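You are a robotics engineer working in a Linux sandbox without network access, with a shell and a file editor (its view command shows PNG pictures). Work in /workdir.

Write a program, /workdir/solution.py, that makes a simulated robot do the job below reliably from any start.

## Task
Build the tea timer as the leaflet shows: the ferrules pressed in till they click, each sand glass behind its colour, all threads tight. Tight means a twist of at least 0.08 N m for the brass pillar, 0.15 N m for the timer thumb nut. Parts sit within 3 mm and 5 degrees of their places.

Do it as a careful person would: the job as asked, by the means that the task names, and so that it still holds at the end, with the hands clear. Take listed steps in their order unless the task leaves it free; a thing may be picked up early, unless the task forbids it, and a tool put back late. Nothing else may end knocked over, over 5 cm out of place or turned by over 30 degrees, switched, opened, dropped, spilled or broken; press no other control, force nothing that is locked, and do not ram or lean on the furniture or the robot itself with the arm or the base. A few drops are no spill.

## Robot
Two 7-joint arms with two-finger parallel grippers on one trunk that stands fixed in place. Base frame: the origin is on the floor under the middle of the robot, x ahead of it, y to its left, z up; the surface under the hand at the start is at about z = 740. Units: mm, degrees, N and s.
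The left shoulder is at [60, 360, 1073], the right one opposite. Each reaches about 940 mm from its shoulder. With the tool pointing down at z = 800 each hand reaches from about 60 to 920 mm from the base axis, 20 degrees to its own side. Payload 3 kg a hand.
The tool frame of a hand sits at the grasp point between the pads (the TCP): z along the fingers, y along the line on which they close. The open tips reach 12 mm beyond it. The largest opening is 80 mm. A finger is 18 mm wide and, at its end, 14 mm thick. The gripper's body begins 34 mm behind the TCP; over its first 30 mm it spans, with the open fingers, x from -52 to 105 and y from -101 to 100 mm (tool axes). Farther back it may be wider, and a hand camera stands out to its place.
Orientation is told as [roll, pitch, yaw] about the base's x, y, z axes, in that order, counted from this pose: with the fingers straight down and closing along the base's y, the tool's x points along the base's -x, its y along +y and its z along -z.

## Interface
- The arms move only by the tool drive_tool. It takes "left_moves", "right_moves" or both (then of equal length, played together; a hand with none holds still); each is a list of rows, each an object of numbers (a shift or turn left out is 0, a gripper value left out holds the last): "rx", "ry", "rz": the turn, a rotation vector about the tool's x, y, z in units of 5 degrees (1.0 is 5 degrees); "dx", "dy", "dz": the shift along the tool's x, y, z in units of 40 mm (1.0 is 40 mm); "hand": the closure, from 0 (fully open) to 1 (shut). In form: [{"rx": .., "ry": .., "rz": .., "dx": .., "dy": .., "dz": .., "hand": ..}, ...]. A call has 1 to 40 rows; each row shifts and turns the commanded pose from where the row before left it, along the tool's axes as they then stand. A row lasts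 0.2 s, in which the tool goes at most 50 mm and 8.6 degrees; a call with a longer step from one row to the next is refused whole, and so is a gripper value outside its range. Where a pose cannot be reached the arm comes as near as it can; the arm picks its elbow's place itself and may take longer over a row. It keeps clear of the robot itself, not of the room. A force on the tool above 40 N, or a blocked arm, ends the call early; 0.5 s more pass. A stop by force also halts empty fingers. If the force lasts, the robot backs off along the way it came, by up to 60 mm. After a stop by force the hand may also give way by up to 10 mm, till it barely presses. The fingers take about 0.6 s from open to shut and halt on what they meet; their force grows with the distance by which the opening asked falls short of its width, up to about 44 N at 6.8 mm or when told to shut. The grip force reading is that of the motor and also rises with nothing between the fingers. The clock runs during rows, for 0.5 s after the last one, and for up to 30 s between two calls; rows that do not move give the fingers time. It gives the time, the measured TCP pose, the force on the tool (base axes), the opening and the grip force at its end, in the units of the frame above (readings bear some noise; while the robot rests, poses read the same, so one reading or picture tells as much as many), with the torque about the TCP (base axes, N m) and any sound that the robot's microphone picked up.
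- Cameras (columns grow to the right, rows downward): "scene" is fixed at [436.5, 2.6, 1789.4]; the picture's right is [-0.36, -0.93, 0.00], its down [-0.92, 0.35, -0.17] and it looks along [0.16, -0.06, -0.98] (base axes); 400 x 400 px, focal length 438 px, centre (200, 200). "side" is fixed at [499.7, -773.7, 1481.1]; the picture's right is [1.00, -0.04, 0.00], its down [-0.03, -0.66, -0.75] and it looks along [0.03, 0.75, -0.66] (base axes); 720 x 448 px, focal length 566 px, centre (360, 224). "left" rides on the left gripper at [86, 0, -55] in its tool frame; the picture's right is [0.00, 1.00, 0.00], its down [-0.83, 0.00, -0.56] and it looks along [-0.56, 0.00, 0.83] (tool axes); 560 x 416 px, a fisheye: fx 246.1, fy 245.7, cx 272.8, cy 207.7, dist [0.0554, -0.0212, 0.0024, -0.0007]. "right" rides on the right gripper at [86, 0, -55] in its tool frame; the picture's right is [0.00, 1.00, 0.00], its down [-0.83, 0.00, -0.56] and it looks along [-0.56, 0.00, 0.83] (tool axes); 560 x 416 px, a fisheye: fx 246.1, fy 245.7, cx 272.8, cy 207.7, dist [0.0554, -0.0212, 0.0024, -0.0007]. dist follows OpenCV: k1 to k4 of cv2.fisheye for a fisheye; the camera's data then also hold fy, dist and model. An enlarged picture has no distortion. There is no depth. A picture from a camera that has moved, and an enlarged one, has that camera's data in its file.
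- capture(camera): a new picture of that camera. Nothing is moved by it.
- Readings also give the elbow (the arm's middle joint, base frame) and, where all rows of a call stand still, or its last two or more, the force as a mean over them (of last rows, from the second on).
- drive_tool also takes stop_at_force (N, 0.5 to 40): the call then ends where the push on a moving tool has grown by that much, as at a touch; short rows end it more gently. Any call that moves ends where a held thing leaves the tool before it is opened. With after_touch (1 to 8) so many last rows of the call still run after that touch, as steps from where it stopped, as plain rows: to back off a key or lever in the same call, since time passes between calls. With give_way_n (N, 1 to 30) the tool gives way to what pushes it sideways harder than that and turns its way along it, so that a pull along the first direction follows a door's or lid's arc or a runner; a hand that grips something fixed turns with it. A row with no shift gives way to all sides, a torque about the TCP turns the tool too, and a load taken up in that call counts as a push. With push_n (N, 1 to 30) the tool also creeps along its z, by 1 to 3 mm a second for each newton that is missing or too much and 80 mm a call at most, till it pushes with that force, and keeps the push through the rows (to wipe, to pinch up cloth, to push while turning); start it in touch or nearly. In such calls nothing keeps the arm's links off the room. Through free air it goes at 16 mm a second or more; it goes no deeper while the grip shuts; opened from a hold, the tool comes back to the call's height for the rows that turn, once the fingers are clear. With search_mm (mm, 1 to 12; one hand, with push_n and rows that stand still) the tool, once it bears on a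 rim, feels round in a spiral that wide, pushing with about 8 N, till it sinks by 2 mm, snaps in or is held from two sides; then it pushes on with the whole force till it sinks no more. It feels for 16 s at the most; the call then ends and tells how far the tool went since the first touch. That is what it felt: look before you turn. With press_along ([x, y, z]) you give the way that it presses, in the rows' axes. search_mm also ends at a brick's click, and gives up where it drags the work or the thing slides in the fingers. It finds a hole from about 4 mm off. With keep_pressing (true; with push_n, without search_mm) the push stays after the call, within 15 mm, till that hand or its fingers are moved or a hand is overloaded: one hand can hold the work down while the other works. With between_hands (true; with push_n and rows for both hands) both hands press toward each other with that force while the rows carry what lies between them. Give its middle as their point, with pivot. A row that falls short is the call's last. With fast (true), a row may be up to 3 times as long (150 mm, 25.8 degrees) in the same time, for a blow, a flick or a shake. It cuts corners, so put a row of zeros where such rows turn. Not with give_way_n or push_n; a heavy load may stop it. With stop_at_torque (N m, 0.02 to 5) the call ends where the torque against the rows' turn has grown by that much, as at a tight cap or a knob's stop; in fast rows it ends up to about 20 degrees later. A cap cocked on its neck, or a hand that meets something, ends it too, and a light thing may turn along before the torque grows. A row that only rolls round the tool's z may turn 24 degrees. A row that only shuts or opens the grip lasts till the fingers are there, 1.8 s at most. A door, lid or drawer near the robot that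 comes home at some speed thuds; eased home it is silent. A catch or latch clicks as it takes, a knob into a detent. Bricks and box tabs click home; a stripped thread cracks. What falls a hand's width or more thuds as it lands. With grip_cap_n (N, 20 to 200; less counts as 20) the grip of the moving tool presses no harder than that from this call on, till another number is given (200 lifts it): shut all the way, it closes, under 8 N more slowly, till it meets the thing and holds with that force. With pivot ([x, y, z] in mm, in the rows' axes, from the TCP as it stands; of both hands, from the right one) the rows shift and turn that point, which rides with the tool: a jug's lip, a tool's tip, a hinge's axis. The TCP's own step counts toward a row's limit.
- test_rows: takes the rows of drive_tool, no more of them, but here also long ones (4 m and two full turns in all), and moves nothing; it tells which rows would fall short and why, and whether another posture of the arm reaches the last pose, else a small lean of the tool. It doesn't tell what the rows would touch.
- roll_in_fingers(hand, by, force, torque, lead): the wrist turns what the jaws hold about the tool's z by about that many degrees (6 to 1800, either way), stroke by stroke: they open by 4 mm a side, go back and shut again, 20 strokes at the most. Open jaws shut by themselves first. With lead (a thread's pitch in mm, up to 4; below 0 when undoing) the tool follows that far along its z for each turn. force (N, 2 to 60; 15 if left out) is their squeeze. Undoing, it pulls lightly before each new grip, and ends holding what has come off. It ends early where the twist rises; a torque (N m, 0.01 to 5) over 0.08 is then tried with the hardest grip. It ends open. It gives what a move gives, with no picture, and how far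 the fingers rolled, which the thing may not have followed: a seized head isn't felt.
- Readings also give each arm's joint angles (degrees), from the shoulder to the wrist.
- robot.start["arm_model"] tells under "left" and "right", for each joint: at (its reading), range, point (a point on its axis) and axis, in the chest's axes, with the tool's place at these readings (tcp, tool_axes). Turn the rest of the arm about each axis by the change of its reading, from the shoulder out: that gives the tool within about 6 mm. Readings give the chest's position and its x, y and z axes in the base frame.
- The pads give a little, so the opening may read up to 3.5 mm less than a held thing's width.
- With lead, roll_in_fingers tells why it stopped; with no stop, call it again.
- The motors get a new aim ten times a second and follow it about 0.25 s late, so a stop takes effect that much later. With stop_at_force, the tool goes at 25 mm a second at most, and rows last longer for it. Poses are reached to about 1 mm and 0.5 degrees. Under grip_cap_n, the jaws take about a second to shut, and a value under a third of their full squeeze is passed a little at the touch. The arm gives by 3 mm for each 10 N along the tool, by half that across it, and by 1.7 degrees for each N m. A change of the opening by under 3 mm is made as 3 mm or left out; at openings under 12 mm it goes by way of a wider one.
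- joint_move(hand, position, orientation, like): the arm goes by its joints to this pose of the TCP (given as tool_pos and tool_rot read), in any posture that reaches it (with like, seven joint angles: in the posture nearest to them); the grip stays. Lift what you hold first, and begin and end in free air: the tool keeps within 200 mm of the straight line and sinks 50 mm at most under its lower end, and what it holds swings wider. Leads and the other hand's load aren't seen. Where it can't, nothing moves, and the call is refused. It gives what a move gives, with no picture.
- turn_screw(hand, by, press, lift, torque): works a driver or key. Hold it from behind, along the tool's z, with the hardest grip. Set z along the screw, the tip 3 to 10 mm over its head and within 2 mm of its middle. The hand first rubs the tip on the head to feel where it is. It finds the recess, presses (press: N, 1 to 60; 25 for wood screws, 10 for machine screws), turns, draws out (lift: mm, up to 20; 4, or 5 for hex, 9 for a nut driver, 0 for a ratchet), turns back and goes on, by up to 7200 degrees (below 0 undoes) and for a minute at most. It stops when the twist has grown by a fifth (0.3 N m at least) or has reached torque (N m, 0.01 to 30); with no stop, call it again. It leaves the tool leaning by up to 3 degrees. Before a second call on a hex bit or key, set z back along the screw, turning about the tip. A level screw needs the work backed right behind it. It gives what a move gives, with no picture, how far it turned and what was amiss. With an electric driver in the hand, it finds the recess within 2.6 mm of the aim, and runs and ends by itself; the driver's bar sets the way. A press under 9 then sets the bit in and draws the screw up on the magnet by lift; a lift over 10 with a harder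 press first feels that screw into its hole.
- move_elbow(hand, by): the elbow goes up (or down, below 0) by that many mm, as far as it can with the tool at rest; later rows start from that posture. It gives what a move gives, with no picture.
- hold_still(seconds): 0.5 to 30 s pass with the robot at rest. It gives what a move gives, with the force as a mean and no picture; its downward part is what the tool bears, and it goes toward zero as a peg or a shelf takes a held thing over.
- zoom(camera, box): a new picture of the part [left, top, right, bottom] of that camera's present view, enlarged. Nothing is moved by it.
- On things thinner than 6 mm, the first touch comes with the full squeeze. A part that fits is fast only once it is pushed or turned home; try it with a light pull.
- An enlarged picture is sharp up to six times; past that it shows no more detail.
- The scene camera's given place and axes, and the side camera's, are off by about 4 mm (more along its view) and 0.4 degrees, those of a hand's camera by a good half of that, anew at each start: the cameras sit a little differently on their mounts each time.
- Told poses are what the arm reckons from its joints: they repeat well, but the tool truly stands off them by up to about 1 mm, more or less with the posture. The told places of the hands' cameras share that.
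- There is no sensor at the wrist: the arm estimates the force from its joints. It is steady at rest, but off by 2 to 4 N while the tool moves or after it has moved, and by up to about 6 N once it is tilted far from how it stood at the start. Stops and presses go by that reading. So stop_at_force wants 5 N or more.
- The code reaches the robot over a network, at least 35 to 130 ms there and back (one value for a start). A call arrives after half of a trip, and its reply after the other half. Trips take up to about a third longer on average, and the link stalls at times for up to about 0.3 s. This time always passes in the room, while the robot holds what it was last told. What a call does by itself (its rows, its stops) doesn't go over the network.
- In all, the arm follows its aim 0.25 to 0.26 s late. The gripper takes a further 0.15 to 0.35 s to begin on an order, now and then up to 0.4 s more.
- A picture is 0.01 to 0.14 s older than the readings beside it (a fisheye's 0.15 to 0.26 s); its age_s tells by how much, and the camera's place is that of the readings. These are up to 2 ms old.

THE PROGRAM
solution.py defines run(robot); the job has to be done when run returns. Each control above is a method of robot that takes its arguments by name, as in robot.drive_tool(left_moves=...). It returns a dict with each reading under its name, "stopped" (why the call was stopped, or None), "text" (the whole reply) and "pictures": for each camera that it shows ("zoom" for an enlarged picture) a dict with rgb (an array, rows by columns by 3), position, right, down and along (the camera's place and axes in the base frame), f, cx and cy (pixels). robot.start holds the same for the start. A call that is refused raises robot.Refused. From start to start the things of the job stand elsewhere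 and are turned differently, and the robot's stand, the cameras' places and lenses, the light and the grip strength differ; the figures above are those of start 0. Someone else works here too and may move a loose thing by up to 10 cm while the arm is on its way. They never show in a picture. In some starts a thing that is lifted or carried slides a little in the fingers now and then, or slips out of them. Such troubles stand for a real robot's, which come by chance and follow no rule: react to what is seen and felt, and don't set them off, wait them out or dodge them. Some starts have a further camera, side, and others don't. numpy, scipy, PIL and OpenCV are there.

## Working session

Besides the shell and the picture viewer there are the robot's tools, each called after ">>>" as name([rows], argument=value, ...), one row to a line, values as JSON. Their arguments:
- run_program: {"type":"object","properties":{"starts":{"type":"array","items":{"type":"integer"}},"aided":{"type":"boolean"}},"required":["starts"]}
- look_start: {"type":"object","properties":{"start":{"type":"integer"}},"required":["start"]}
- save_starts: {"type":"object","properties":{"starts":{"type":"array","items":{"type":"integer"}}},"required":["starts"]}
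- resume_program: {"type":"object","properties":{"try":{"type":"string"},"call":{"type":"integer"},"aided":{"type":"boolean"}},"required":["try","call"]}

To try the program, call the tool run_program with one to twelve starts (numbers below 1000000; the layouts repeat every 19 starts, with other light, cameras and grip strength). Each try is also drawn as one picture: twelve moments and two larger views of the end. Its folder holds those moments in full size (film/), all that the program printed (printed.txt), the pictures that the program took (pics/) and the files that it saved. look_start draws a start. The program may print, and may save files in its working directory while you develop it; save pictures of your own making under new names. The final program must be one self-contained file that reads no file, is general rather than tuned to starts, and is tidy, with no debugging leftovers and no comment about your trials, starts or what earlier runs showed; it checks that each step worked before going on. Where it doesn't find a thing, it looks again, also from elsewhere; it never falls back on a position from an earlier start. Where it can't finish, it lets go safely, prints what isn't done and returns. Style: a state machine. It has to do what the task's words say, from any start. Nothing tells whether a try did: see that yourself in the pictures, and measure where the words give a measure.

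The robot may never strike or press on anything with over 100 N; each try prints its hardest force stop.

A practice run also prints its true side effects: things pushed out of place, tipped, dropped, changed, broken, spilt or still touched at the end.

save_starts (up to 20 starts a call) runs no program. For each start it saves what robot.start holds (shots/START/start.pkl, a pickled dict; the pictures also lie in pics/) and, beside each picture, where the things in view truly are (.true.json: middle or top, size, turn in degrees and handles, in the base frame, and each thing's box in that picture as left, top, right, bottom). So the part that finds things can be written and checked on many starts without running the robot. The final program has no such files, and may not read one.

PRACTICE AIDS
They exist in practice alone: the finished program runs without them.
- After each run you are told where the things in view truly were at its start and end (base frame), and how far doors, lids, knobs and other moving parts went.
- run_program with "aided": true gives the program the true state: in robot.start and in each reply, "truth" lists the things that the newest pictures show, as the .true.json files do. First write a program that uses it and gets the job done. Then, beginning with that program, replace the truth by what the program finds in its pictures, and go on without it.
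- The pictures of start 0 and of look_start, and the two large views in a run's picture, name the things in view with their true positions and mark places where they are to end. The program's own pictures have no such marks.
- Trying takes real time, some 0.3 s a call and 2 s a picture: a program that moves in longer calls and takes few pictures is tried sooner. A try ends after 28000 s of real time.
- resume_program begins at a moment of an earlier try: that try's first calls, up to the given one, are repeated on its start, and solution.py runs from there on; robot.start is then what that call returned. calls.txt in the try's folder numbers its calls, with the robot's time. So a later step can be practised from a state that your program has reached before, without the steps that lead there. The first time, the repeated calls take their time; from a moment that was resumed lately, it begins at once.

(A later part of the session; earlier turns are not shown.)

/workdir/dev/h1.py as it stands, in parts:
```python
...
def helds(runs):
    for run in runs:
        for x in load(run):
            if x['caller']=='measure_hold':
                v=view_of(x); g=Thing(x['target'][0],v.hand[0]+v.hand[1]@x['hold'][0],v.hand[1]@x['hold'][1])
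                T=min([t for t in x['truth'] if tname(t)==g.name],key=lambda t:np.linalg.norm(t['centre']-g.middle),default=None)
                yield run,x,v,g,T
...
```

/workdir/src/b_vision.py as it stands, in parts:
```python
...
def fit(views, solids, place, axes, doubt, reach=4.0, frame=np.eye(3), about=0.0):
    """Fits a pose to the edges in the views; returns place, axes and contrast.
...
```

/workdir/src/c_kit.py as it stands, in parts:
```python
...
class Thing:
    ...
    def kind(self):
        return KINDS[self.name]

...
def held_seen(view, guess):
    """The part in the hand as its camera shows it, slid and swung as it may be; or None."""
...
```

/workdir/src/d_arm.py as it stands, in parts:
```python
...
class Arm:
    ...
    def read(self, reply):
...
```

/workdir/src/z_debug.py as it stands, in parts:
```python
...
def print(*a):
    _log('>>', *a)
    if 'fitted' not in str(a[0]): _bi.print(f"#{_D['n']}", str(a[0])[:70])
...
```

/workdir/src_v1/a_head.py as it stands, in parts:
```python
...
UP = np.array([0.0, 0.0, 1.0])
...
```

```bash
cd /workdir; cat src/z_debug.py dev/h1.py dev/ex1.py dev/sol.py dev/sub.py dev/log.sh dev/drop.py; ls runs | tail -30; df -h . | tail -1
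```

```text
# ---- development only
import pickle as _pk, sys as _sys, os as _os, traceback as _tb, builtins as _bi, resource as _rs, time as _tm
np.set_printoptions(precision=2, suppress=True, linewidth=200)
_D = dict(views=[], t=0, truth=[], b=None, n=0, fits=[], surveys=[])
_LOG = open('log.txt', 'w')
def _log(*a): _bi.print(*a, file=_LOG, flush=True)
def print(*a):
    _log('>>', *a)
    if 'fitted' not in str(a[0]): _bi.print(f"#{_D['n']}", str(a[0])[:70])
def _tname(t):
    n = t['name'].split(); return n[0] + ' glass' if n[-1] == 'glass' else n[-1]
def _true(name, place):
    ts = [t for t in _D['truth'] if _tname(t) == name]
    return min(ts, key=lambda t: apart(t['centre'], place)) if ts else None
def _near(name, place):
    t = _true(name, place)
    return f" TRUE{t['centre']} z{t['foot_top_z'][0]} yaw{t['yaw']} tilt{t['tilt']}" if t else ''
def _why(r):
    s = r.get('stopped') or ''
    for k, v in (('changed by as much', 'TOUCH'), ('torque asked', 'TIGHT')):
        if k in s: return v + ' ' + ' '.join(s.split()[2:4]) * (v == 'TOUCH')
    return s[:140]
class _Spy:
    def __init__(s, r): s._r = r
    def __getattr__(s, k):
        v = getattr(s._r, k)
        if k in ('start', 'Refused'): return v
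        def call(**kw):
            r = v(**kw); _D['n'] += 1
            _D['t'] = r.get('time', _D['t'])
            if r.get('pictures'): _D['truth'] = r.get('truth') or []
            side = kw.get('hand') or ('left' if 'left_moves' in kw else 'right')
            heard = [l for l in r['text'].splitlines() if l.startswith('heard')]
            if k == 'test_rows':
                if 'every row is in reach' not in r['text']: _log('      test_rows:', r['text'][:200].replace('\n', ' '))
            elif side + '_tool_pos' in r and (r.get('stopped') or heard or k == 'roll_in_fingers'):
                _log(f"      #{_D['n']} {_D['t']:.0f} {k[:5]} p{r[side+'_tool_pos']} F{r[side+'_ft_force']} gap {r[side+'_finger_gap']} {r.get('fingers rolled','')} {_why(r)} {heard or ''}")
            elif heard: _log('      ', k, heard)
            return r
        return call
_fit = fit
def fit(views, solids, place, axes, doubt, reach=4.0, frame=np.eye(3), about=0.0):
    r = _fit(views, solids, place, axes, doubt, reach, frame, about)
    _D['fits'].append(r[2])
    return r
_look = Arm.look
def _lk(self, points=None, margin=0.0):
    v = _look(self, points, margin); b = _D['b']; _D['fits'] = []
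    _D['views'].append(dict(n=_D['n'], caller=_sys._getframe(1).f_code.co_name, state=_D.get('state'), side=self.side, mount=self.mount, truth=_D['truth'],
        step=b.step and (b.step.name, b.step.along), hold=b.hold and (b.hold.foot, b.hold.axes), hand=v.hand, white=v.white,
        things=[(t.name, t.place.copy(), t.axes.copy(), t.unsure, t.examined) for t in (b.others() if b.base else [])],
        stray=b.stray and (b.stray.name, b.stray.place.copy(), b.stray.axes.copy()), target=b.plan and (b.plan.thing.name, b.plan.thing.place.copy(), b.plan.thing.axes.copy()),
        pic=dict(f=v.f[0], fy=v.f[1], cx=v.centre[0], cy=v.centre[1], model='fisheye' if v.dist is not None else None, dist=v.dist,
                 position=v.told[0], right=v.told[1][0], down=v.told[1][1], along=v.told[1][2])))
    return v
Arm.look = _lk
def _sc(): return ' sc%.2f' % max(_D['fits'], default=0)
def _desc(t): return 'None' if t is None else f"{t.name} mid{t.middle} z{t.place[2]:.1f} lean {t.lean:.0f} hd {heading(t.axes[:, 0 if t.kind.period else 2]):.1f}" + _near(t.name, t.middle)
def _fn(name, after):
    f = globals()[name]
    def g(*a):
        r = f(*a); _log(f"   #{_D['n']} {name}: {after(r, *a)}"); return r
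    globals()[name] = g
_fn('calibrate', lambda r, v, b: f"{r[0]} rms {r[2]:.2f} {r[1].place[:2]} {r[1].yaw:.1f}" + _near('base', b.place))
_fn('base_seen', lambda r, v, g: (f"{r.place[:2]} {r.yaw:.2f}" if r else 'None') + _sc() + _near('base', g.place)[:40])
_fn('glasses_seen', lambda r, v, b: f"{r} {[round(float(contrast([v], s.on(b).kind.solids, s.on(b).place[None], b.axes, (3.0,))[0]), 2) for s in leaflet_steps()[5:8]]}")
_fn('standing_seen', lambda r, v, g: _desc(r) + _sc())
_fn('sunk_seen', lambda r, v, s, b: _desc(r) + _sc())
_fn('examine_views', lambda r, v, g, o: _desc(r) + _sc() + (' way %.3f' % (hollow_end(v, r) if r.kind.bore else sand_end(v, r)) if r and r.name not in ('bar', 'pillar') else '') + ('' if r else _near(g.name, g.place)))
_fn('held_seen', lambda r, v, g: (f"foot {(g.place - v.hand[0]) @ v.hand[1]} -> {(r.place - v.hand[0]) @ v.hand[1]} turn {turn_vector(r.axes @ g.axes.T) @ v.hand[1]} gap {v.hand[2]} mid{r.middle}" if r else 'None') + ' sc%.2f,%.2f' % tuple(_D['fits'][-2:]) + _near(g.name, g.place))
def _wrap(name, after):
    f = getattr(Builder, name)
    def g(self, *a):
        if name.upper() in State.__members__: _D['state'] = name
        c = _tm.process_time()
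        r = f(self, *a)
        s = after(self, r, *a)
        if s is not None: _log(f"   #{_D['n']} {_D['t']:.0f}s {name}: {s}" + (' cpu%.0f' % (_tm.process_time() - c) if _tm.process_time() - c > 5 else ''))
        return r
    setattr(Builder, name, g)
_wrap('survey', lambda b, r: ' '.join(f"{t.name[:5]}({t.place[0]:.0f},{t.place[1]:.0f}{',%.0f,l%.0f?' % (t.middle[2], t.lean) if t.unsure else ''})" for t in [b.base] + b.loose))
_wrap('choose', lambda b, r: r.name if r is not State.FIND else f"{b.step.name} {b.step.along} {b.plan.arm.side} cost {b.plan.cost:.0f} angles {b.plan.angles} open {b.plan.opening:.0f}")
_wrap('bring', lambda b, r, part, yaw: f"miss {((b.held().place - part.place) @ b.arm.axes)} off {((b.held().place - b.step.on(b.base).place) @ about_z(yaw))[:2]} lean {b.held().lean:.1f}")
_wrap('lift', lambda b, r: f"{b.arm.side} cost {b.plan.cost:.0f} at {b.plan.place} {b.plan.angles} gap {b.arm.gap}" if _D['state'] == 'rescue' else None)
_wrap('set_down', lambda b, r: f"{b.loose[-1].place} {b.arm.angles}")
_wrap('calibrate', lambda b, r: r.name)
_wrap('insert', lambda b, r: r.name)
_wrap('inspect', lambda b, r: r.name + ' ' + b.plan.arm.side)
for _n in ('find', 'grasp', 'screw', 'press', 'move_base', 'align', 'recover', 'examine', 'rescue', 'finish'): _wrap(_n, lambda b, r: None)
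def run(robot):
    b = _D['b'] = Builder(_Spy(robot))
    _log(_os.getcwd())
    if '_setup' in globals(): _setup(b)
    try:
        b.run()
    except Exception:
        _log(_tb.format_exc()); raise
    finally:
        _pk.dump(_D['views'], open('views.pkl', 'wb'))
        print('END t=%.0f undone %d surveys %d mem %dMB' % (_D['t'], sum(not s.done for s in b.steps), b.surveys, _rs.getrusage(0).ru_maxrss / 1024))
exec(open('/workdir/dev/sol.py').read())
def helds(runs):
    for run in runs:
        for x in load(run):
            if x['caller']=='measure_hold':
                v=view_of(x); g=Thing(x['target'][0],v.hand[0]+v.hand[1]@x['hold'][0],v.hand[1]@x['hold'][1])
                T=min([t for t in x['truth'] if tname(t)==g.name],key=lambda t:np.linalg.norm(t['centre']-g.middle),default=None)
                yield run,x,v,g,T
if __name__=='__main__':
    want=[a.split(':') for a in sys.argv[1:]]; ims=[]; lab=[]; maps=[]
    for run,n in want:
        for _,x,v,g,T in helds([run]):
            if x['n']==int(n):
                r=held_seen(v,g); im=overlay(rgb(x),v,g.kind.held,g.place,g.axes,(255,0,255))
                if r: overlay(im,v,g.kind.held,r.place,r.axes)
                ims.append(im); lab.append(f'{run[4:]} {n}'); maps.append(np.repeat((v.maps[g.kind.held[0].material]*255).astype(np.uint8)[...,None],3,-1))
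    mont(ims+maps,len(ims),min(400,1400//len(ims)),'show.png',lab+['']*len(ims))
exec(open('/workdir/dev/sol.py').read())
import time
for run in sys.argv[1:]:
    for n,views,g,others,T in examines(run):
        t0=time.time(); r=examine_views(views,g,others)
        print(run,n,g.name,r and (r.name,r.middle.round(1),round(r.lean),round(float(hollow_end(views,r) if r.kind.bore else sand_end(views,r)),3)),T and (T['centre'],T['tilt']),'%.1fs'%(time.time()-t0))
import sys, glob
sys.path.insert(0,'/workdir/dev')
from ld import *
for _f in sorted(glob.glob('/workdir/src/[a-f]_*.py')): exec(compile(open(_f).read(),_f,'exec'))
np.set_printoptions(precision=2, suppress=True, linewidth=200)
def view_of(x):
    return View(dict(x['pic'],rgb=rgb(x)),x['white'],x['hand']).remount(x['mount'])
def overlay(im,v,solids,place,axes,col=(0,255,255)):
    for s in solids:
        p,o,c=s.outline(((v.eye-place)@axes)[None]); p=p[c]@axes.T+place
        sh=v.pixels(p)[2]
        for u,k in zip(v.project(p),sh): cv2.circle(im,(int(u[0]),int(u[1])),3,col if k else (255,0,0),-1)
    return im
import json
def tname(t):
    n=t['name'].split(); return n[0]+' glass' if n[-1]=='glass' else n[-1]
def surveys(run):
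    """lists of (views, truth, info)"""
    V=load(run); d='/workdir/runs/'+run
    sc=sorted([f for f in glob.glob(d+'/pics/*_scene.png') if not os.path.basename(f).startswith('000_')],key=lambda f:int(os.path.basename(f).split('_')[0]))
    S=[x for x in V if x['caller']=='survey']
    for k,f in enumerate(sc):
        xs=S[6*k:6*k+6]
        if len(xs)<6: break
        j=json.load(open(f[:-4]+'.json')); j['rgb']=cv2.imread(f)[...,::-1].copy()
        T={(t['name'],tuple(t['centre'])):t for x in xs for t in x['truth']}
        yield [View(j)]+[view_of(x) for x in xs], list(T.values()), xs
def thing_of(t): return Thing(t[0],t[1],t[2],*t[3:])
def examines(run):
    X=[x for x in load(run) if x['state']=='examine']
    for i in range(0,len(X)-3,4):
        xs=X[i:i+4]; g=thing_of(xs[0]['stray'])
        T=[t for x in xs for t in x['truth'] if tname(t)==g.name]
        yield xs[-1]['n'],[view_of(x) for x in xs],g,[thing_of(t) for t in xs[0]['things']],min(T,key=lambda t:apart(t['centre'],g.middle),default=None)
def sub(f,a,b):
    f='/workdir/src/'+f; s=open(f).read(); assert s.count(a)==1,(f,a,s.count(a)); open(f,'w').write(s.replace(a,b))
#!/bin/bash
sed -E 's/ +/ /g; s/_seen//; s/\[ /[/g; s/ TRUE\[([-0-9]+)\.0, ([-0-9]+)\.0, ([-0-9]+)\.0\]/ T(\1,\2,\3)/; s/ z[0-9.]+ yaw[-0-9.]+ tilt/ t/; s/ lean 0 hd [-0-9.]+//; s/([0-9]{3}\.[0-9])[0-9]/\1/g; s/stopped in row [0-9]+ \([a-z]+ hand\): //; s/\(the readings[^[]*//' /workdir/runs/$1/log.txt

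_TESTS = {20: ['ferrule', 'nut', 'pillar', 'nut', 'yellow glass'], 22: ['pillar', 'red glass', 'ferrule', 'bar', 'nut'], 7: ['nut', 'ferrule', 'ferrule', 'red glass', 'ferrule'], 25: ['bar', 'yellow glass', 'nut', 'pillar', 'ferrule']}
def _setup(b):
    import re
    m = re.search(r'start(\d+)', _os.getcwd()); n = int(m.group(1)) if m else -1
    if n not in _TESTS: return
    full = leaflet_steps()
    b.steps = [next(s for s in leaflet_steps() if s.name == name) for name in _TESTS[n]]
    b.base_moves = 3
    st = dict(dropped=False); rng = np.random.default_rng(n)
    def align():
        arm = b.arm
        if not st['dropped']:
            st['dropped'] = True
            goal = arm.place + (b.step.on(b.base).place - arm.place) * [1, 1, 0] * rng.uniform(0.4, 0.9)
            tilt = 15 if b.step.name == 'bar' else rng.uniform(25, 45) if KINDS[b.step.name].slender else rng.uniform(45, 65)
            arm.move(goal + 30 * UP, arm.angles + [0, tilt, 0])
            try: arm.drive([{'hand': 0.0}, {}, {}])
            except Trouble: pass
            arm.fingers(0)
            raise Trouble('TEST DROP ' + b.step.name)
        st['dropped'] = False
        b.measure_hold(); b.set_down(); b.loose[-1].unsure = False
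        print('TEST OK', b.step.name)
        b.steps.pop(0); b.troubles = b.states = 0
        return State.CHOOSE
    b.align = align
013_start8
014_start1
015_start2
015_start20
015_start22
015_start25
015_start7
015_start8
016_start2
016_start20
016_start22
017_start2
017_start20
017_start25
017_start7
018_start1
018_start17
018_start20
018_start5
018_start7
018_start8
019_start42
019_start44
019_start48
019_start5
019_start51
019_start56
019_start7
019_start8
020_start48
/dev/vda        252G  3.2G   79G   4% /
```

```bash
cd /workdir; cat dev/h2.py; cat dev/ld.py; cat > dev/h3.py <<'EOF'
src=open('/workdir/dev/h1.py').read().split("if __name__")[0]; exec(src)
import glob,os
def new_held(view, guess, pen=0.01):
    kind, (tcp, tool, _) = guess.kind, view.hand
    doubt = [0.8, 0.6, 1.5, 0.5, 2, 0.5 * bool(kind.period)]
    fits = [fit([view], kind.held, guess.place - slide * UP, guess.axes, doubt, 3, tool, kind.grip) + (slide,) for slide in (0,3,6,9,12)]
    return fits
runs=[os.path.basename(r) for r in sorted(glob.glob('/workdir/runs/01[89]_*'))]
for run,x,v,g,T in helds(runs):
    old=held_seen(v,g); F=new_held(v,g)
    sc=[f[2] for f in F]; b=int(np.argmax([f[2]-0.01*f[3] for f in F]))
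    r=Thing(g.name,F[b][0],F[b][1]); tool=v.hand[1]
    d_new=(r.place-g.place)@tool; d_old=(old.place-g.place)@tool if old else np.zeros(3)
    tz=T['foot_top_z'][0]-g.place[2] if T else np.nan
    if b or np.abs(d_new-d_old).max()>1 or abs(tz)>2 or max(sc)<0.4:
        print(run[2:],x['n'],g.name,'sc',np.array(sc),'best',b,'new',d_new,'old',d_old,'true dz %.1f'%tz, 'Txy',T and (np.array(T['centre'])-g.middle)@tool, 'tilt',T and T['tilt'])
EOF
python dev/h3.py
```

```text
exec(open('/workdir/dev/h1.py').read().split("if __name__")[0])
runs=sorted(os.path.basename(d) for d in glob.glob('/workdir/runs/0*') if os.path.exists(d+'/views.pkl') and os.path.basename(d)>='016')
prev=None; N=0
for run,x,v,g,T in helds(runs):
    if T is None: continue
    first=prev!=(run,x['step']); prev=(run,x['step']); N+=1
    d=(np.array(T['centre'])-g.middle)@v.hand[1]
    if first and (np.abs(d).max()>1.9 or T['tilt']>=2): print(run,x['n'],g.name,'true-planned (tool)',d.round(1),'tilt',T['tilt'],'hand tilt',round(math.degrees(math.acos(-v.hand[1][2,2]))))
print(N)
import pickle, glob, re, cv2, numpy as np, os
def load(run):
    d='/workdir/runs/'+run
    v=pickle.load(open(d+'/views.pkl','rb'))
    fs=sorted([f for f in glob.glob(d+'/pics/*.png') if not re.search('_(scene|side)',f) and not os.path.basename(f).startswith('000_')],key=lambda f:int(os.path.basename(f).split('_')[0]))
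    if len(fs)!=len(v): print('count',len(fs),len(v))
    for x,f in zip(v,fs): x['file']=f
    return v
def rgb(x): return cv2.imread(x['file'])[...,::-1].copy()
def mont(ims,cols,cell,out,labels=None):
    rows=[];o=[]
    for i,im in enumerate(ims):
        h,w=im.shape[:2]; s=cell/w
        im=cv2.resize(np.ascontiguousarray(im[...,::-1]),(cell,int(h*s)),interpolation=cv2.INTER_CUBIC if s>1 else cv2.INTER_AREA)
        if labels: cv2.putText(im,str(labels[i]),(3,14),0,0.45,(255,0,255),1)
        o.append(im)
    for i in range(0,len(o),cols):
        r=o[i:i+cols]; H=max(a.shape[0] for a in r)
        row=np.zeros((H,cols*cell,3),np.uint8)
        for j,a in enumerate(r): row[:a.shape[0],j*cell:(j+1)*cell]=a
        rows.append(row)
    cv2.imwrite('/workdir/view/'+out,np.vstack(rows))
8_start1 357 bar sc [0.77 0.84 0.67 0.19 0.06] best 1 new [ 0.28 -0.09  2.85] old [-0.15 -0.03  0.05] true dz -0.5 Txy [ 0.23 -0.87  0.04] tilt 0
8_start17 248 ferrule sc [0.71 0.77 0.41 0.41 0.04] best 1 new [ 0.16  0.17 -0.32] old [ 0.66  0.21 -0.64] true dz 0.8 Txy [ 1.44  0.32 -0.48] tilt 0
8_start17 457 bar sc [ 0.74  0.79  0.58  0.03 -0.12] best 1 new [0.22 0.03 2.93] old [-0.23  0.07  0.03] true dz -0.7 Txy [ 0.56 -0.41  0.22] tilt 1
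8_start17 482 nut sc [ 0.73  0.66  0.   -0.01  0.  ] best 0 new [ 0.07  0.21 -0.75] old [ 2.68  0.22 -2.49] true dz -0.2 Txy [-1.13 -0.39 -0.32] tilt 0
8_start17 516 nut sc [ 0.8   0.8   0.    0.   -0.01] best 0 new [-0.26 -0.19  0.14] old [-0.29 -0.18  0.16] true dz -2.8 Txy [-2.44 -0.54  2.57] tilt 4
8_start17 550 nut sc [ 0.77  0.76  0.   -0.01 -0.01] best 0 new [-0.12  0.09  0.35] old [-0.08  0.09  0.32] true dz -2.1 Txy [-2.86 -0.24  1.88] tilt 3
8_start20 162 ferrule sc [0.91 0.91 0.91 0.19 0.19] best 0 new [ 0.18 -0.22  2.79] old [ 0.95 -0.2   1.9 ] true dz -3.5 Txy [-1.02 -0.26  3.52] tilt 1
8_start20 391 nut sc [0.65 0.65 0.71 0.02 0.  ] best 2 new [-1.17 -0.02  1.85] old [0.63 0.03 0.24] true dz 0.0 Txy [-1.06  0.42  0.47] tilt 0
8_start20 433 nut sc [0.55 0.58 0.13 0.02 0.01] best 1 new [-0.44 -0.13  1.07] old [0.54 0.04 0.  ] true dz 0.4 Txy [-0.73  0.59  0.09] tilt 0
8_start7 164 ferrule sc [0.75 0.8  0.76 0.08 0.1 ] best 1 new [-0.73  0.33  1.29] old [-0.16  0.32  0.9 ] true dz -1.8 Txy [-0.32 -0.58  1.82] tilt 0
9_start42 493 bar sc [ 0.72  0.76  0.64  0.22 -0.  ] best 1 new [0.13 0.01 2.85] old [-0.28  0.01  0.05] true dz 0.3 Txy [-0.49  0.18 -0.75] tilt 0
9_start44 366 bar sc [0.77 0.89 0.85 0.54 0.29] best 1 new [ 0.51 -0.12  2.9 ] old [ 0.76 -0.13  3.74] true dz 0.1 Txy [ 0.78 -0.07 -0.62] tilt 0
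9_start48 235 ferrule sc [0.94 0.94 0.13 0.13 0.1 ] best 0 new [ 0.29 -0.05 -0.36] old [ 0.27 -0.05 -0.35] true dz -2.0 Txy [-0.56  0.28  1.03] tilt 3
9_start5 461 bar sc [0.51 0.57 0.48 0.06 0.01] best 1 new [0.42 0.07 2.85] old [ 0.08  0.04 -0.04] true dz -0.6 Txy [-0.91  0.29  0.06] tilt 0
9_start5 560 nut sc [0.64 0.68 0.56 0.01 0.  ] best 1 new [-0.48  0.65  1.23] old [0.51 0.68 0.29] true dz -0.0 Txy [ 0.94 -0.26  0.5 ] tilt 1
9_start51 260 ferrule sc [0.68 0.68 0.84 0.02 0.02] best 2 new [-1.4  -0.25  1.61] old [ 0.25 -0.41  0.12] true dz -0.4 Txy [ 0.65 -0.2   0.36] tilt 0
9_start51 426 bar sc [0.76 0.85 0.74 0.38 0.21] best 1 new [-0.28  0.01  3.05] old [-0.67  0.01  0.16] true dz -1.3 Txy [ 0.41 -0.47 -0.17] tilt 1
9_start56 206 ferrule sc [0.93 0.93 0.93 0.15 0.15] best 0 new [ 0.19 -0.06  2.48] old [ 0.69 -0.07  2.09] true dz -3.7 Txy [0.16 0.5  3.73] tilt 1
9_start56 284 green glass sc [0.6  0.6  0.53 0.44 0.45] best 0 new [1.01 0.09 0.35] old [ 2.05  0.15 -2.46] true dz -0.1 Txy [ 0.48 -0.03 -0.02] tilt 0
9_start7 489 bar sc [ 0.6   0.42  0.3   0.11 -0.05] best 0 new [ 0.77  0.01 -0.38] old [1.54 0.02 2.04] true dz -0.9 Txy [ 0.18 -0.45  0.35] tilt 0
9_start8 164 ferrule sc [0.8  0.84 0.84 0.14 0.12] best 1 new [ 0.   -0.61  0.65] old [ 0.58 -0.6   0.28] true dz -1.2 Txy [1.04 0.19 1.21] tilt 0
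9_start8 301 ferrule sc [0.78 0.82 0.17 0.12 0.11] best 1 new [-0.22 -0.57  0.63] old [ 0.6  -0.69  0.06] true dz -0.5 Txy [0.8  0.16 0.53] tilt 1
9_start8 340 ferrule sc [0.87 0.86 0.93 0.19 0.14] best 2 new [-0.68 -0.01  2.21] old [1.43 0.11 0.3 ] true dz -0.6 Txy [0.78 0.38 0.64] tilt 0
9_start8 498 nut sc [0.76 0.79 0.04 0.   0.02] best 1 new [-0.6  -0.49  1.  ] old [ 0.33 -0.48  0.18] true dz -0.6 Txy [-1.02 -0.19  0.14] tilt 1
9_start8 541 nut sc [ 0.56  0.26  0.01 -0.02  0.  ] best 0 new [-0.03 -0.64 -0.28] old [-5.21 -0.77  5.15] true dz 0.6 Txy [ 1.13 -0.2  -0.57] tilt 1
9_start8 604 nut sc [ 0.62  0.57  0.04  0.   -0.  ] best 0 new [ 0.11 -0.26  0.09] old [ 8.55 -0.6  -6.15] true dz -4.0 Txy [ 1.73  0.59 -1.46] tilt 82
9_start8 633 nut sc [ 0.77  0.76  0.07  0.   -0.  ] best 0 new [-0.22 -0.27 -0.17] old [-5.56  0.02  3.26] true dz -10.7 Txy [-4.74  0.9   4.13] tilt 69
9_start8 662 nut sc [0.9  0.87 0.81 0.01 0.  ] best 0 new [ 0.23 -0.07  0.06] old [ 0.32 -0.1  -0.  ] true dz -7.0 Txy [-1.34  0.47  1.45] tilt 81
9_start8 691 nut sc [ 0.87  0.82  0.79  0.   -0.01] best 0 new [ 0.04  0.01 -0.35] old [-0.06  0.   -0.27] true dz -6.7 Txy [-1.55  0.67  1.16] tilt 81
9_start8 720 nut sc [0.84 0.79 0.78 0.01 0.01] best 0 new [0.25 0.   0.16] old [ 0.37 -0.    0.05] true dz -7.4 Txy [-1.53  0.33  0.92] tilt 81
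```

```bash
cd /workdir; ls runs/019_start48; for r in 019_start48 019_start5; do echo == $r; dev/log.sh $r | grep -E "roll_|>>" | tail -22 | cut -c1-170; done; grep -n roll runs/019_start48/calls.txt | tail -4 | cut -c1-400
```

```text
calls.txt
film
film.png
log.txt
pics
printed.txt
solution.py
views.pkl
== 019_start48
>> pillar fitted
>> ferrule fitted
>> ferrule fitted
>> ferrule fitted
>> green glass fitted
>> yellow glass fitted
>> red glass fitted
>> bar fitted
 #554 1138 roll_ p[611.5, 43.1, 874.8] F[2.5, -1.0, 0.9] gap 34.1 1040.0 
 #555 1200 roll_ p[611.2, 42.4, 872.5] F[3.5, -0.6, 1.0] gap 33.2 900.0 
 #556 1267 roll_ p[610.0, 45.6, 872.7] F[2.1, -0.7, 0.6] gap 33.4 900.0 
 #557 1339 roll_ p[609.9, 45.0, 872.5] F[3.3, 1.3, -0.7] gap 34.3 900.0 
>> screw: the nut does not get tight
 #591 1455 roll_ p[610.7, 44.7, 872.2] F[3.5, -0.8, 1.0] gap 34.3 860.0 
 #592 1514 roll_ p[610.6, 44.9, 872.5] F[3.4, 1.0, 0.1] gap 34.3 441.0 TIGHT 
>> nut fitted
 #633 1638 roll_ p[764.5, 18.9, 876.9] F[0.5, -0.3, 0.0] gap 33.4 1140.0 
 #634 1699 roll_ p[763.5, 19.9, 875.3] F[-1.2, 0.0, 0.3] gap 34.3 900.0 
 #635 1734 roll_ p[764.0, 18.9, 874.8] F[-1.1, -1.2, 0.0] gap 34.1 184.0 TIGHT 
>> nut fitted
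>> the tea timer is built
>> END t=1747 undone 0 surveys 2 mem 231MB
== 019_start5
>> ferrule fitted
>> grasp: the ferrule is not in the fingers
>> ferrule fitted
>> ferrule fitted
>> green glass fitted
>> yellow glass fitted
>> red glass fitted
>> bar fitted
 #502 1087 roll_ p[780.2, -113.2, 876.2] F[0.6, 1.0, -2.1] gap 34.2 920.0 
 #503 1148 roll_ p[779.9, -113.8, 872.7] F[0.9, -1.0, -1.6] gap 34.0 900.0 
 #504 1216 roll_ p[779.5, -113.8, 871.2] F[1.9, -0.8, -0.7] gap 33.4 900.0 
 #505 1288 roll_ p[779.4, -114.3, 871.0] F[1.8, -1.4, -1.1] gap 34.2 910.0 
>> screw: the nut does not get tight
 #539 1410 roll_ p[779.0, -114.9, 873.8] F[1.0, -1.3, -1.7] gap 33.4 758.0 
 #540 1452 roll_ p[782.6, -119.9, 873.0] F[1.0, -1.7, -1.5] gap 33.8 377.0 TIGHT 
>> nut fitted
 #576 1563 roll_ p[670.4, -2.7, 876.7] F[0.6, -1.7, -0.8] gap 34.4 1080.0 
 #577 1624 roll_ p[670.8, -2.6, 874.0] F[-1.2, -2.0, -0.3] gap 34.2 900.0 
 #578 1660 roll_ p[671.4, -2.1, 873.9] F[-1.2, -0.9, 1.0] gap 33.8 225.0 TIGHT 
>> nut fitted
>> the tea timer is built
>> END t=1671 undone 0 surveys 4 mem 246MB
592:592 1514.3 s roll_in_fingers
633:633 1637.6 s roll_in_fingers
634:634 1699.0 s roll_in_fingers
635:635 1734.5 s roll_in_fingers
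```

```bash
cd /workdir; for r in runs/01[89]_*; do echo == $r; dev/log.sh $(basename $r) | grep -E "roll_|>> (nut|pillar) fitted" | sed -E 's/ #[0-9]+ [0-9]+ roll_ p\[[^]]*, ([0-9.]+)\] F\[[^]]*\] gap [0-9.]+ /z\1 /' | cut -c1-60 | tr '\n' '|' | cut -c1-900; echo; done; cat runs/020_start48/printed.txt | head -60 | cut -c1-330
```

```text
== runs/018_start1
z843.0 1020.0 |z842.1 414.0 TIGHT |>> pillar fitted|z843.4 1050.0 |z842.7 389.0 TIGHT |>> pillar fitted|z876.8 1010.0 |z873.0 900.0 |z872.4 490.0 TIGHT |>> nut fitted|z877.1 1050.0 |z875.7 900.0 |z874.9 210.0 TIGHT |>> nut fitted|

== runs/018_start17
z844.0 1030.0 |z842.6 389.0 TIGHT |>> pillar fitted|z842.8 1090.0 |z841.3 323.0 TIGHT |>> pillar fitted|z878.9 970.0 |z876.5 900.0 |z876.1 437.0 TIGHT |>> nut fitted|z877.6 1100.0 |z876.4 890.0 |z875.5 220.0 TIGHT |>> nut fitted|

== runs/018_start20
z843.0 1020.0 |z842.3 414.0 TIGHT |>> pillar fitted|z844.0 1050.0 |z842.4 365.0 TIGHT |>> pillar fitted|z877.0 1010.0 |z874.0 900.0 |z872.9 401.0 TIGHT |>> nut fitted|z876.9 1060.0 |z874.8 900.0 |z873.6 248.0 TIGHT |>> nut fitted|

== runs/018_start5
z844.3 1030.0 |z841.8 389.0 TIGHT |>> pillar fitted|z843.2 1060.0 |z841.5 382.0 TIGHT |>> pillar fitted|z876.9 950.0 |z873.7 900.0 |z872.5 420.0 TIGHT |>> nut fitted|

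== runs/018_start7
z842.5 1100.0 |z840.9 312.0 TIGHT |>> pillar fitted|z843.1 1100.0 |z841.7 312.0 TIGHT |>> pillar fitted|

== runs/018_start8

== runs/019_start42
z843.6 1050.0 |z841.6 395.0 TIGHT |>> pillar fitted|z843.8 1050.0 |z843.5 395.0 TIGHT |>> pillar fitted|z876.7 1050.0 |z873.2 900.0 |z873.3 395.0 TIGHT |>> nut fitted|z876.8 1050.0 |z875.1 900.0 |z875.0 247.0 TIGHT |>> nut fitted|

== runs/019_start44
z841.2 1010.0 |z839.3 415.0 TIGHT |>> pillar fitted|z842.9 1030.0 |z841.3 389.0 TIGHT |>> pillar fitted|z876.6 1100.0 |z873.3 900.0 |z872.3 236.0 TIGHT |>> nut fitted|z875.0 1080.0 |z871.1 900.0 |z871.5 211.0 TIGHT |>> nut fitted|

== runs/019_start48
z841.9 1040.0 |z839.8 389.0 TIGHT |>> pillar fitted|z845.3 1080.0 |z844.8 312.0 TIGHT |>> pillar fitted|z874.8 1040.0 |z872.5 900.0 |z872.7 900.0 |z872.5 900.0 |z872.2 860.0 |z872.5 441.0 TIGHT |>> nut fitted|z876.9 1140.0 |z875.3 900.0 |z874.8 184.0 TIGHT |>> nut fitted|

== runs/019_start5
z844.4 1030.0 |z842.5 389.0 TIGHT |>> pillar fitted|z842.0 1040.0 |z840.2 389.0 TIGHT |>> pillar fitted|z876.2 920.0 |z872.7 900.0 |z871.2 900.0 |z871.0 910.0 |z873.8 758.0 |z873.0 377.0 TIGHT |>> nut fitted|z876.7 1080.0 |z874.0 900.0 |z873.9 225.0 TIGHT |>> nut fitted|

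== runs/019_start51
z842.4 1070.0 |z841.7 364.0 TIGHT |>> pillar fitted|z841.5 1110.0 |z840.7 312.0 TIGHT |>> pillar fitted|z877.2 1090.0 |z873.6 900.0 |z873.2 463.0 TIGHT |>> nut fitted|z875.9 1010.0 |z872.8 900.0 |z873.4 544.0 TIGHT |>> nut fitted|

== runs/019_start56
z845.7 1050.0 |z844.8 364.0 TIGHT |>> pillar fitted|z842.9 1030.0 |z842.6 389.0 TIGHT |>> pillar fitted|z877.4 1070.0 |z874.8 900.0 |z874.4 200.0 TIGHT |>> nut fitted|z877.2 1050.0 |z875.8 900.0 |z876.4 231.0 TIGHT |>> nut fitted|

== runs/019_start7
z843.5 1020.0 |z842.6 399.0 TIGHT |>> pillar fitted|z843.7 1040.0 |z842.2 389.0 TIGHT |>> pillar fitted|

== runs/019_start8
z844.2 1050.0 |z843.4 382.0 TIGHT |>> pillar fitted|z843.2 1100.0 |z842.0 312.0 TIGHT |>> pillar fitted|z877.9 1050.0 |z876.1 900.0 |z876.5 290.0 TIGHT |>> nut fitted|z878.7 1210.0 |z876.9 900.0 |z877.3 632.0 TIGHT |>> nut fitted|

[('base', [687.0, 24.0, 756.0], -9.0), (' bar', [687.0, 30.0, 852.0], -10.0), (' nut', [611.0, 43.0, 868.0], 140.0)]
time: 1237.3 | left_tool_pos: [420.2, 518.4, 1031.0] | left_tool_rot: [0.0, -0.1, 0.1] | left_ft_force: [-0.4, -0.4, -0.1] | left_mean force: [-0.41, -0.44, -0.09] | left_ft_torque: [0.16, -0.03, 0.02] | left_finger_gap: 33.9 | left_gripper_force: 0.1 | left_joint angles: [-3.8, -25.7, -19.6, 149.8, -10.2, 55.0, -15.5] | left_el
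[('base', [687.0, 24.0, 756.0], -9.0), (' bar', [688.0, 30.0, 852.0], -9.0), (' nut', [611.0, 43.0, 867.0], -89.0)]
('the twist at the wrist rose to the torque asked for', 240.0, 1267.2)
[('base', [687.0, 24.0, 756.0], -9.0), (' bar', [688.0, 30.0, 852.0], -9.0), (' nut', [611.0, 43.0, 867.0], -91.0)]
shut [0.2, 0.3, -0.05] 38.1 20.9 [0.2, -0.1, -46.5] 81.0
0.4 0.13 [3.5, -1.0, 0.8] -47.9 [-9.0, -10.0, -92.0]
0.4 0.09 [2.8, -0.9, 1.0] -49.8 [-9.0, -10.0, -93.0]
0.4 0.15 [2.3, -1.2, 1.5] -51.7 [-9.0, -10.0, -94.0]
0.4 0.28 [2.7, -1.0, 1.6] -53.9 [-9.0, -10.0, -95.0]
0.4 0.31 [2.2, -0.6, 2.0] -55.7 [-9.0, -10.0, -96.0]
0.4 0.18 [2.4, -0.4, 2.3] -57.7 [-9.0, -10.0, -96.0]
0.4 0.14 [2.7, 0.0, 1.1] -60.1 [-9.0, -10.0, -96.0]
0.4 0.14 [2.5, 0.0, 1.0] -61.8 [-9.0, -10.0, -96.0]
-0.4 -0.34 [2.6, 0.3, 0.7] -60.6 [-9.0, -9.0, -95.0]
-0.4 -0.27 [2.3, 0.5, 0.9] -58.6 [-9.0, -9.0, -95.0]
-0.4 -0.2 [2.1, 0.9, 0.5] -56.5 [-9.0, -9.0, -95.0]
-0.4 -0.07 [1.4, 0.7, 0.7] -54.5 [-9.0, -9.0, -95.0]
-0.4 -0.05 [1.3, 0.8, 1.1] -52.5 [-9.0, -9.0, -95.0]
-0.4 0.01 [2.0, 1.2, 0.0] -50.8 [-9.0, -9.0, -95.0]
-0.4 -0.12 [2.3, 1.2, -0.5] -49.0 [-9.0, -9.0, -95.0]
-0.4 -0.35 [2.5, 1.4, -0.1] -46.7 [-9.0, -9.0, -93.0]
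-0.4 -0.21 [1.9, 1.3, -0.4] -44.9 [-9.0, -9.0, -92.0]
-0.4 -0.26 [0.6, 1.0, -1.2] -42.8 [-9.0, -9.0, -90.0]
-0.4 -0.18 [1.3, 0.5, -1.0] -40.6 [-9.0, -9.0, -88.0]
-0.4 -0.2 [1.2, -0.1, -0.9] -38.7 [-9.0, -9.0, -86.0]
-0.4 -0.24 [1.8, 0.3, -1.0] -36.6 [-9.0, -9.0, -84.0]
-0.4 -0.19 [2.2, 1.2, -0.7] -34.7 [-9.0, -9.0, -82.0]
```

```bash
cd /workdir; cat runs/020_start48/solution.py; cat runs/020_start48/calls.txt | head -5
```

```text
import numpy as np
def run(robot):
    def base():
        t=robot.capture(camera='scene')['truth']
        return [(x['name'][-4:],x['centre'],x['yaw']) for x in t if 'base' in x['name'] or 'nut' in x['name'] and x['centre'][2]>800]
    print(base())
    for i in range(2):
        r=robot.roll_in_fingers(hand='right',by=540,force=20,torque=0.25,lead=1)
        print(r['text'][:700].replace('\n',' | ') if i==0 else (r['stopped'],r['fingers rolled'],r['time'])); print(base())
    r=robot.drive_tool(right_moves=[{'hand':1},{},{},{}],grip_cap_n=200)
    print('shut',r['right_ft_torque'],r['right_gripper_force'],r['right_finger_gap'],r['right_tool_rot'],r['right_joint angles'][6])
    for d in (0.4,)*8+(-0.4,)*14:
        r=robot.drive_tool(right_moves=[{'rz':d},{},{}])
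        print(d,r['right_ft_torque'][2],r['right_ft_force'],r['right_tool_rot'][2],[b[2] for b in base()])
1 2.6 s drive_tool
2 5.2 s drive_tool
3 5.4 s capture
4 8.4 s drive_tool
5 10.0 s drive_tool
```

```bash
cd /workdir; grep -E "roll_" runs/019_start48/log.txt | head -4 | cut -c1-120; grep -E "choose: (pillar|nut)" runs/019_start48/log.txt | cut -c1-100; cat > solution.py <<'EOF'
import numpy as np
def run(robot):
    s=robot.start
    side=min(('left','right'),key=lambda a:s[a+'_tool_pos'][2])
    p=np.array(s[side+'_tool_pos'])
    def yaw():
        t=robot.capture(camera=side)['truth']
        t=[x for x in t if ('nut' in x['name'] or 'pillar' in x['name']) and np.hypot(*(np.array(x['centre'][:2])-p[:2]))<12]
        return max(t,key=lambda x:x['centre'][2])['yaw'] if t else None
    r=robot.drive_tool(**{side+'_moves':[{'hand':1},{},{},{}]},grip_cap_n=200)
    print('shut',r[side+'_ft_torque'],r[side+'_gripper_force'],r[side+'_finger_gap'],r[side+'_tool_rot'],r[side+'_joint angles'][6],yaw())
    for d,n in ((-0.5,8),(0.5,10)):
        for k in range(n):
            T=[]
            for j in range(3):
                r=robot.drive_tool(**{side+'_moves':[{'rz':d},{},{}]}); T.append(r[side+'_ft_torque'][2])
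            print(d,T,r[side+'_tool_rot'][2],yaw(),[l for l in r['text'].splitlines() if l.startswith('heard')] or '')
EOF
```

```text
      #107 248 roll_ p[611.6, 44.6, 841.9] F[2.7, -1.0, 0.0] gap 28.6 1040.0  
      #108 301 roll_ p[611.6, 44.0, 839.8] F[2.1, 0.0, 1.5] gap 28.4 389.0 TIGHT  
      #144 420 roll_ p[764.7, 15.3, 845.3] F[0.7, 0.7, -0.9] gap 28.6 1080.0  
      #145 455 roll_ p[765.1, 15.6, 844.8] F[0.5, -0.7, -0.7] gap 28.6 312.0 TIGHT  
   #76 135s choose: pillar -78.0 right cost 0 angles [ 0.  0. 25.] open 32
   #113 306s choose: pillar 78.0 right cost 4 angles [  0. -12.  30.] open 32
   #451 944s choose: nut -78.0 right cost 2 angles [ 0.  0. 25.] open 35
   #597 1519s choose: nut 78.0 left cost 6 angles [  0. -12. -50.] open 35
```

>>> resume_program(try="019_start48", call=635, aided=true)

```text
start 48: the program ran to its end; ended at 1807 s after 74 calls; force stops 0; side effects: timer nut1 is still touched; picture: runs/021_start48/film.png
truly, at the start (base frame, mm): timer base middle [687.0, 25.0, 756.0], turned -10.0 degrees; green sand glass middle [776.0, 250.0, 791.0], turned -107.0 degrees; yellow sand glass middle [760.0, 198.0, 791.0], turned -107.0 degrees; red sand glass middle [793.0, 303.0, 791.0], turned -107.0 degrees; walnut bar middle [701.0, -208.0, 747.0], turned 88.0 degrees; brass pillar middle [807.0, -217.0, 804.0], turned -105.0 degrees; timer thumb nut middle [627.0, -308.0, 748.0], turned -117.0 degrees; brass pillar middle [786.0, -294.0, 804.0], turned -105.0 degrees; timer thumb nut middle [598.0, -210.0, 748.0], turned 31.0 degrees; brass ferrule middle [657.0, 141.0, 749.0], turned -118.0 degrees; brass ferrule middle [543.0, 186.0, 749.0], turned -78.0 degrees; brass ferrule middle [667.0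, 219.0, 749.0], turned 57.0 degrees; pillar board middle [797.0, -255.0, 750.0], turned -105.0 degrees; glass holder middle [776.0, 250.0, 752.0], turned -107.0 degrees
truly, at the end (base frame, mm): timer base middle [686.0, 26.0, 756.0], turned -9.0 degrees; green sand glass middle [650.0, 38.0, 804.0], turned -32.0 degrees; yellow sand glass middle [687.0, 32.0, 804.0], turned -72.0 degrees; red sand glass middle [723.0, 27.0, 804.0], turned 84.0 degrees; walnut bar middle [687.0, 33.0, 852.0], turned -9.0 degrees; brass pillar middle [764.0, 20.0, 816.0], turned -104.0 degrees; timer thumb nut middle [610.0, 45.0, 867.0], turned -110.0 degrees; brass pillar middle [610.0, 45.0, 816.0], turned -75.0 degrees; timer thumb nut middle [764.0, 20.0, 867.0], turned 81.0 degrees; brass ferrule middle [724.0, 26.0, 764.0], turned 127.0 degrees; brass ferrule middle [651.0, 38.0, 764.0], turned -128.0 degrees; brass ferrule middle [687.0, 32.0, 764.0], turned 112.0 degrees; leaflet middle [991.0, -93.0, 873.0], turned -96.0 degrees; glass holder middle [776.0, 250.0, 752.0], turned -107.0 degrees; pillar board middle [796.0, -255.0, 750.0], turned -106.0 degrees
shut [0.14, 0.02, 0.1] 38.3 20.9 [0.3, 0.4, -57.5] -29.1 83.0
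-0.5 [0.13, 0.0, -0.01] -50.4 84.0 
-0.5 [-0.07, -0.02, 0.12] -42.9 91.0 
-0.5 [0.09, 0.15, 0.09] -35.0 99.0 
-0.5 [-0.02, 0.06, 0.12] -27.7 106.0 
-0.5 [0.11, 0.11, 0.14] -20.2 114.0 
-0.5 [0.05, 0.13, 0.14] -12.8 121.0 
-0.5 [0.08, 0.13, 0.01] -5.1 129.0 
-0.5 [0.06, 0.11, 0.15] 2.3 137.0 
0.5 [0.11, 0.09, 0.08] -5.0 129.0 
0.5 [0.18, 0.12, 0.09] -12.4 122.0 
0.5 [0.19, 0.16, 0.15] -19.9 114.0 
0.5 [0.2, 0.14, 0.11] -27.4 107.0 
0.5 [0.16, 0.09, 0.09] -34.8 100.0 
0.5 [0.14, 0.15, 0.24] -42.3 92.0 
0.5 [0.24, 0.23, 0.21] -49.6 86.0 
0.5 [0.33, 0.31, 0.24] -57.1 82.0 
0.5 [0.16, 0.3, 0.18] -64.8 81.0 
0.5 [0.17, 0.23, 0.32] -72.2 81.0
```

```bash
cd /workdir; cat > solution.py <<'EOF'
import numpy as np
def run(robot):
    s=robot.start
    side=min(('left','right'),key=lambda a:s[a+'_tool_pos'][2])
    p=np.array(s[side+'_tool_pos']); M=side+'_moves'
    def yaw():
        t=robot.capture(camera=side)['truth']
        t=[x for x in t if ('nut' in x['name'] or 'pillar' in x['name']) and np.hypot(*(np.array(x['centre'][:2])-p[:2]))<12]
        return max(t,key=lambda x:x['centre'][2])['yaw'] if t else None
    r=robot.drive_tool(**{M:[{'hand':1},{},{},{}]},grip_cap_n=200)
    print('shut',r[side+'_ft_torque'],r[side+'_gripper_force'],r[side+'_finger_gap'],r[side+'_tool_rot'],r[side+'_joint angles'][6],yaw())
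    for T in (0.06,0.1,0.14,0.18,0.22,0.26,0.3,0.35,0.4):
        r=robot.drive_tool(**{M:[{'rz':-1}]*3})
        while (yaw()-105+180)%360-180<0: r=robot.drive_tool(**{M:[{'rz':-1}]})
        r=robot.drive_tool(**{M:[{'rz':0.2},{},{}]})
        y0,h0,t0=yaw(),r[side+'_tool_rot'][2],r[side+'_ft_torque'][2]
        r=robot.drive_tool(**{M:[{'rz':0.25}]*40},stop_at_torque=T)
        print(T,'from',y0,t0,'to',yaw(),'hand',round(r[side+'_tool_rot'][2]-h0,1),r[side+'_ft_torque'][2],(r['stopped'] or '')[:110],[l for l in r['text'].splitlines() if l.startswith('heard')] or '')
EOF
```

```text
(no output)
```

>>> resume_program(try="019_start48", call=635, aided=true)

```text
start 48: the program ran to its end; ended at 1819 s after 74 calls; force stops 0; side effects: timer nut1 is still touched; picture: runs/022_start48/film.png
truly, at the start (base frame, mm): timer base middle [687.0, 25.0, 756.0], turned -10.0 degrees; green sand glass middle [776.0, 250.0, 791.0], turned -107.0 degrees; yellow sand glass middle [760.0, 198.0, 791.0], turned -107.0 degrees; red sand glass middle [793.0, 303.0, 791.0], turned -107.0 degrees; walnut bar middle [701.0, -208.0, 747.0], turned 88.0 degrees; brass pillar middle [807.0, -217.0, 804.0], turned -105.0 degrees; timer thumb nut middle [627.0, -308.0, 748.0], turned -117.0 degrees; brass pillar middle [786.0, -294.0, 804.0], turned -105.0 degrees; timer thumb nut middle [598.0, -210.0, 748.0], turned 31.0 degrees; brass ferrule middle [657.0, 141.0, 749.0], turned -118.0 degrees; brass ferrule middle [543.0, 186.0, 749.0], turned -78.0 degrees; brass ferrule middle [667.0, 219.0, 749.0], turned 57.0 degrees; pillar board middle [797.0, -255.0, 750.0], turned -105.0 degrees; glass holder middle [776.0, 250.0, 752.0], turned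 -107.0 degrees
truly, at the end (base frame, mm): timer base middle [686.0, 26.0, 756.0], turned -9.0 degrees; green sand glass middle [650.0, 38.0, 804.0], turned -32.0 degrees; yellow sand glass middle [687.0, 32.0, 804.0], turned -72.0 degrees; red sand glass middle [723.0, 27.0, 804.0], turned 84.0 degrees; walnut bar middle [687.0, 33.0, 852.0], turned -9.0 degrees; brass pillar middle [764.0, 20.0, 816.0], turned -104.0 degrees; timer thumb nut middle [610.0, 45.0, 867.0], turned -110.0 degrees; brass pillar middle [610.0, 45.0, 816.0], turned -75.0 degrees; timer thumb nut middle [764.0, 20.0, 867.0], turned 83.0 degrees; brass ferrule middle [724.0, 26.0, 764.0], turned 127.0 degrees; brass ferrule middle [651.0, 38.0, 764.0], turned -128.0 degrees; brass ferrule middle [687.0, 32.0, 764.0], turned 112.0 degrees; leaflet middle [991.0, -93.0, 873.0], turned -96.0 degrees; glass holder middle [776.0, 250.0, 752.0], turned -107.0 degrees; pillar board middle [796.0, -255.0, 750.0], turned -106.0 degrees
shut [0.14, 0.02, 0.1] 38.3 20.9 [0.3, 0.4, -57.5] -29.1 83.0
0.06 from 106.0 0.15 to 105.0 hand -1.6 0.11 stopped in row 3 (left hand): the torque grew by the amount asked; the commanded pose is now the measured one 
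0.1 from 119.0 0.13 to 94.0 hand -24.4 0.12 stopped in row 21 (left hand): the torque grew by the amount asked; the commanded pose is now the measured one 
0.14 from 108.0 0.04 to 94.0 hand -14.7 0.03 stopped in row 13 (left hand): the torque grew by the amount asked; the commanded pose is now the measured one 
0.18 from 108.0 0.13 to 92.0 hand -16.2 0.17 stopped in row 14 (left hand): the torque grew by the amount asked; the commanded pose is now the measured one 
0.22 from 106.0 0.09 to 92.0 hand -14.2 0.06 stopped in row 13 (left hand): the torque grew by the amount asked; the commanded pose is now the measured one 
0.26 from 106.0 0.2 to 83.0 hand -25.7 0.07 stopped in row 22 (left hand): the torque grew by the amount asked; the commanded pose is now the measured one 
0.3 from 104.0 0.13 to 85.0 hand -20.0 0.02 stopped in row 18 (left hand): the torque grew by the amount asked; the commanded pose is now the measured one 
0.35 from 104.0 0.12 to 81.0 hand -27.2 0.14 stopped in row 24 (left hand): the torque grew by the amount asked; the commanded pose is now the measured one 
0.4 from 105.0 0.14 to 83.0 hand -25.0 0.15 stopped in row 21 (left hand): the torque grew by the amount asked; the commanded pose is now the measured one
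```

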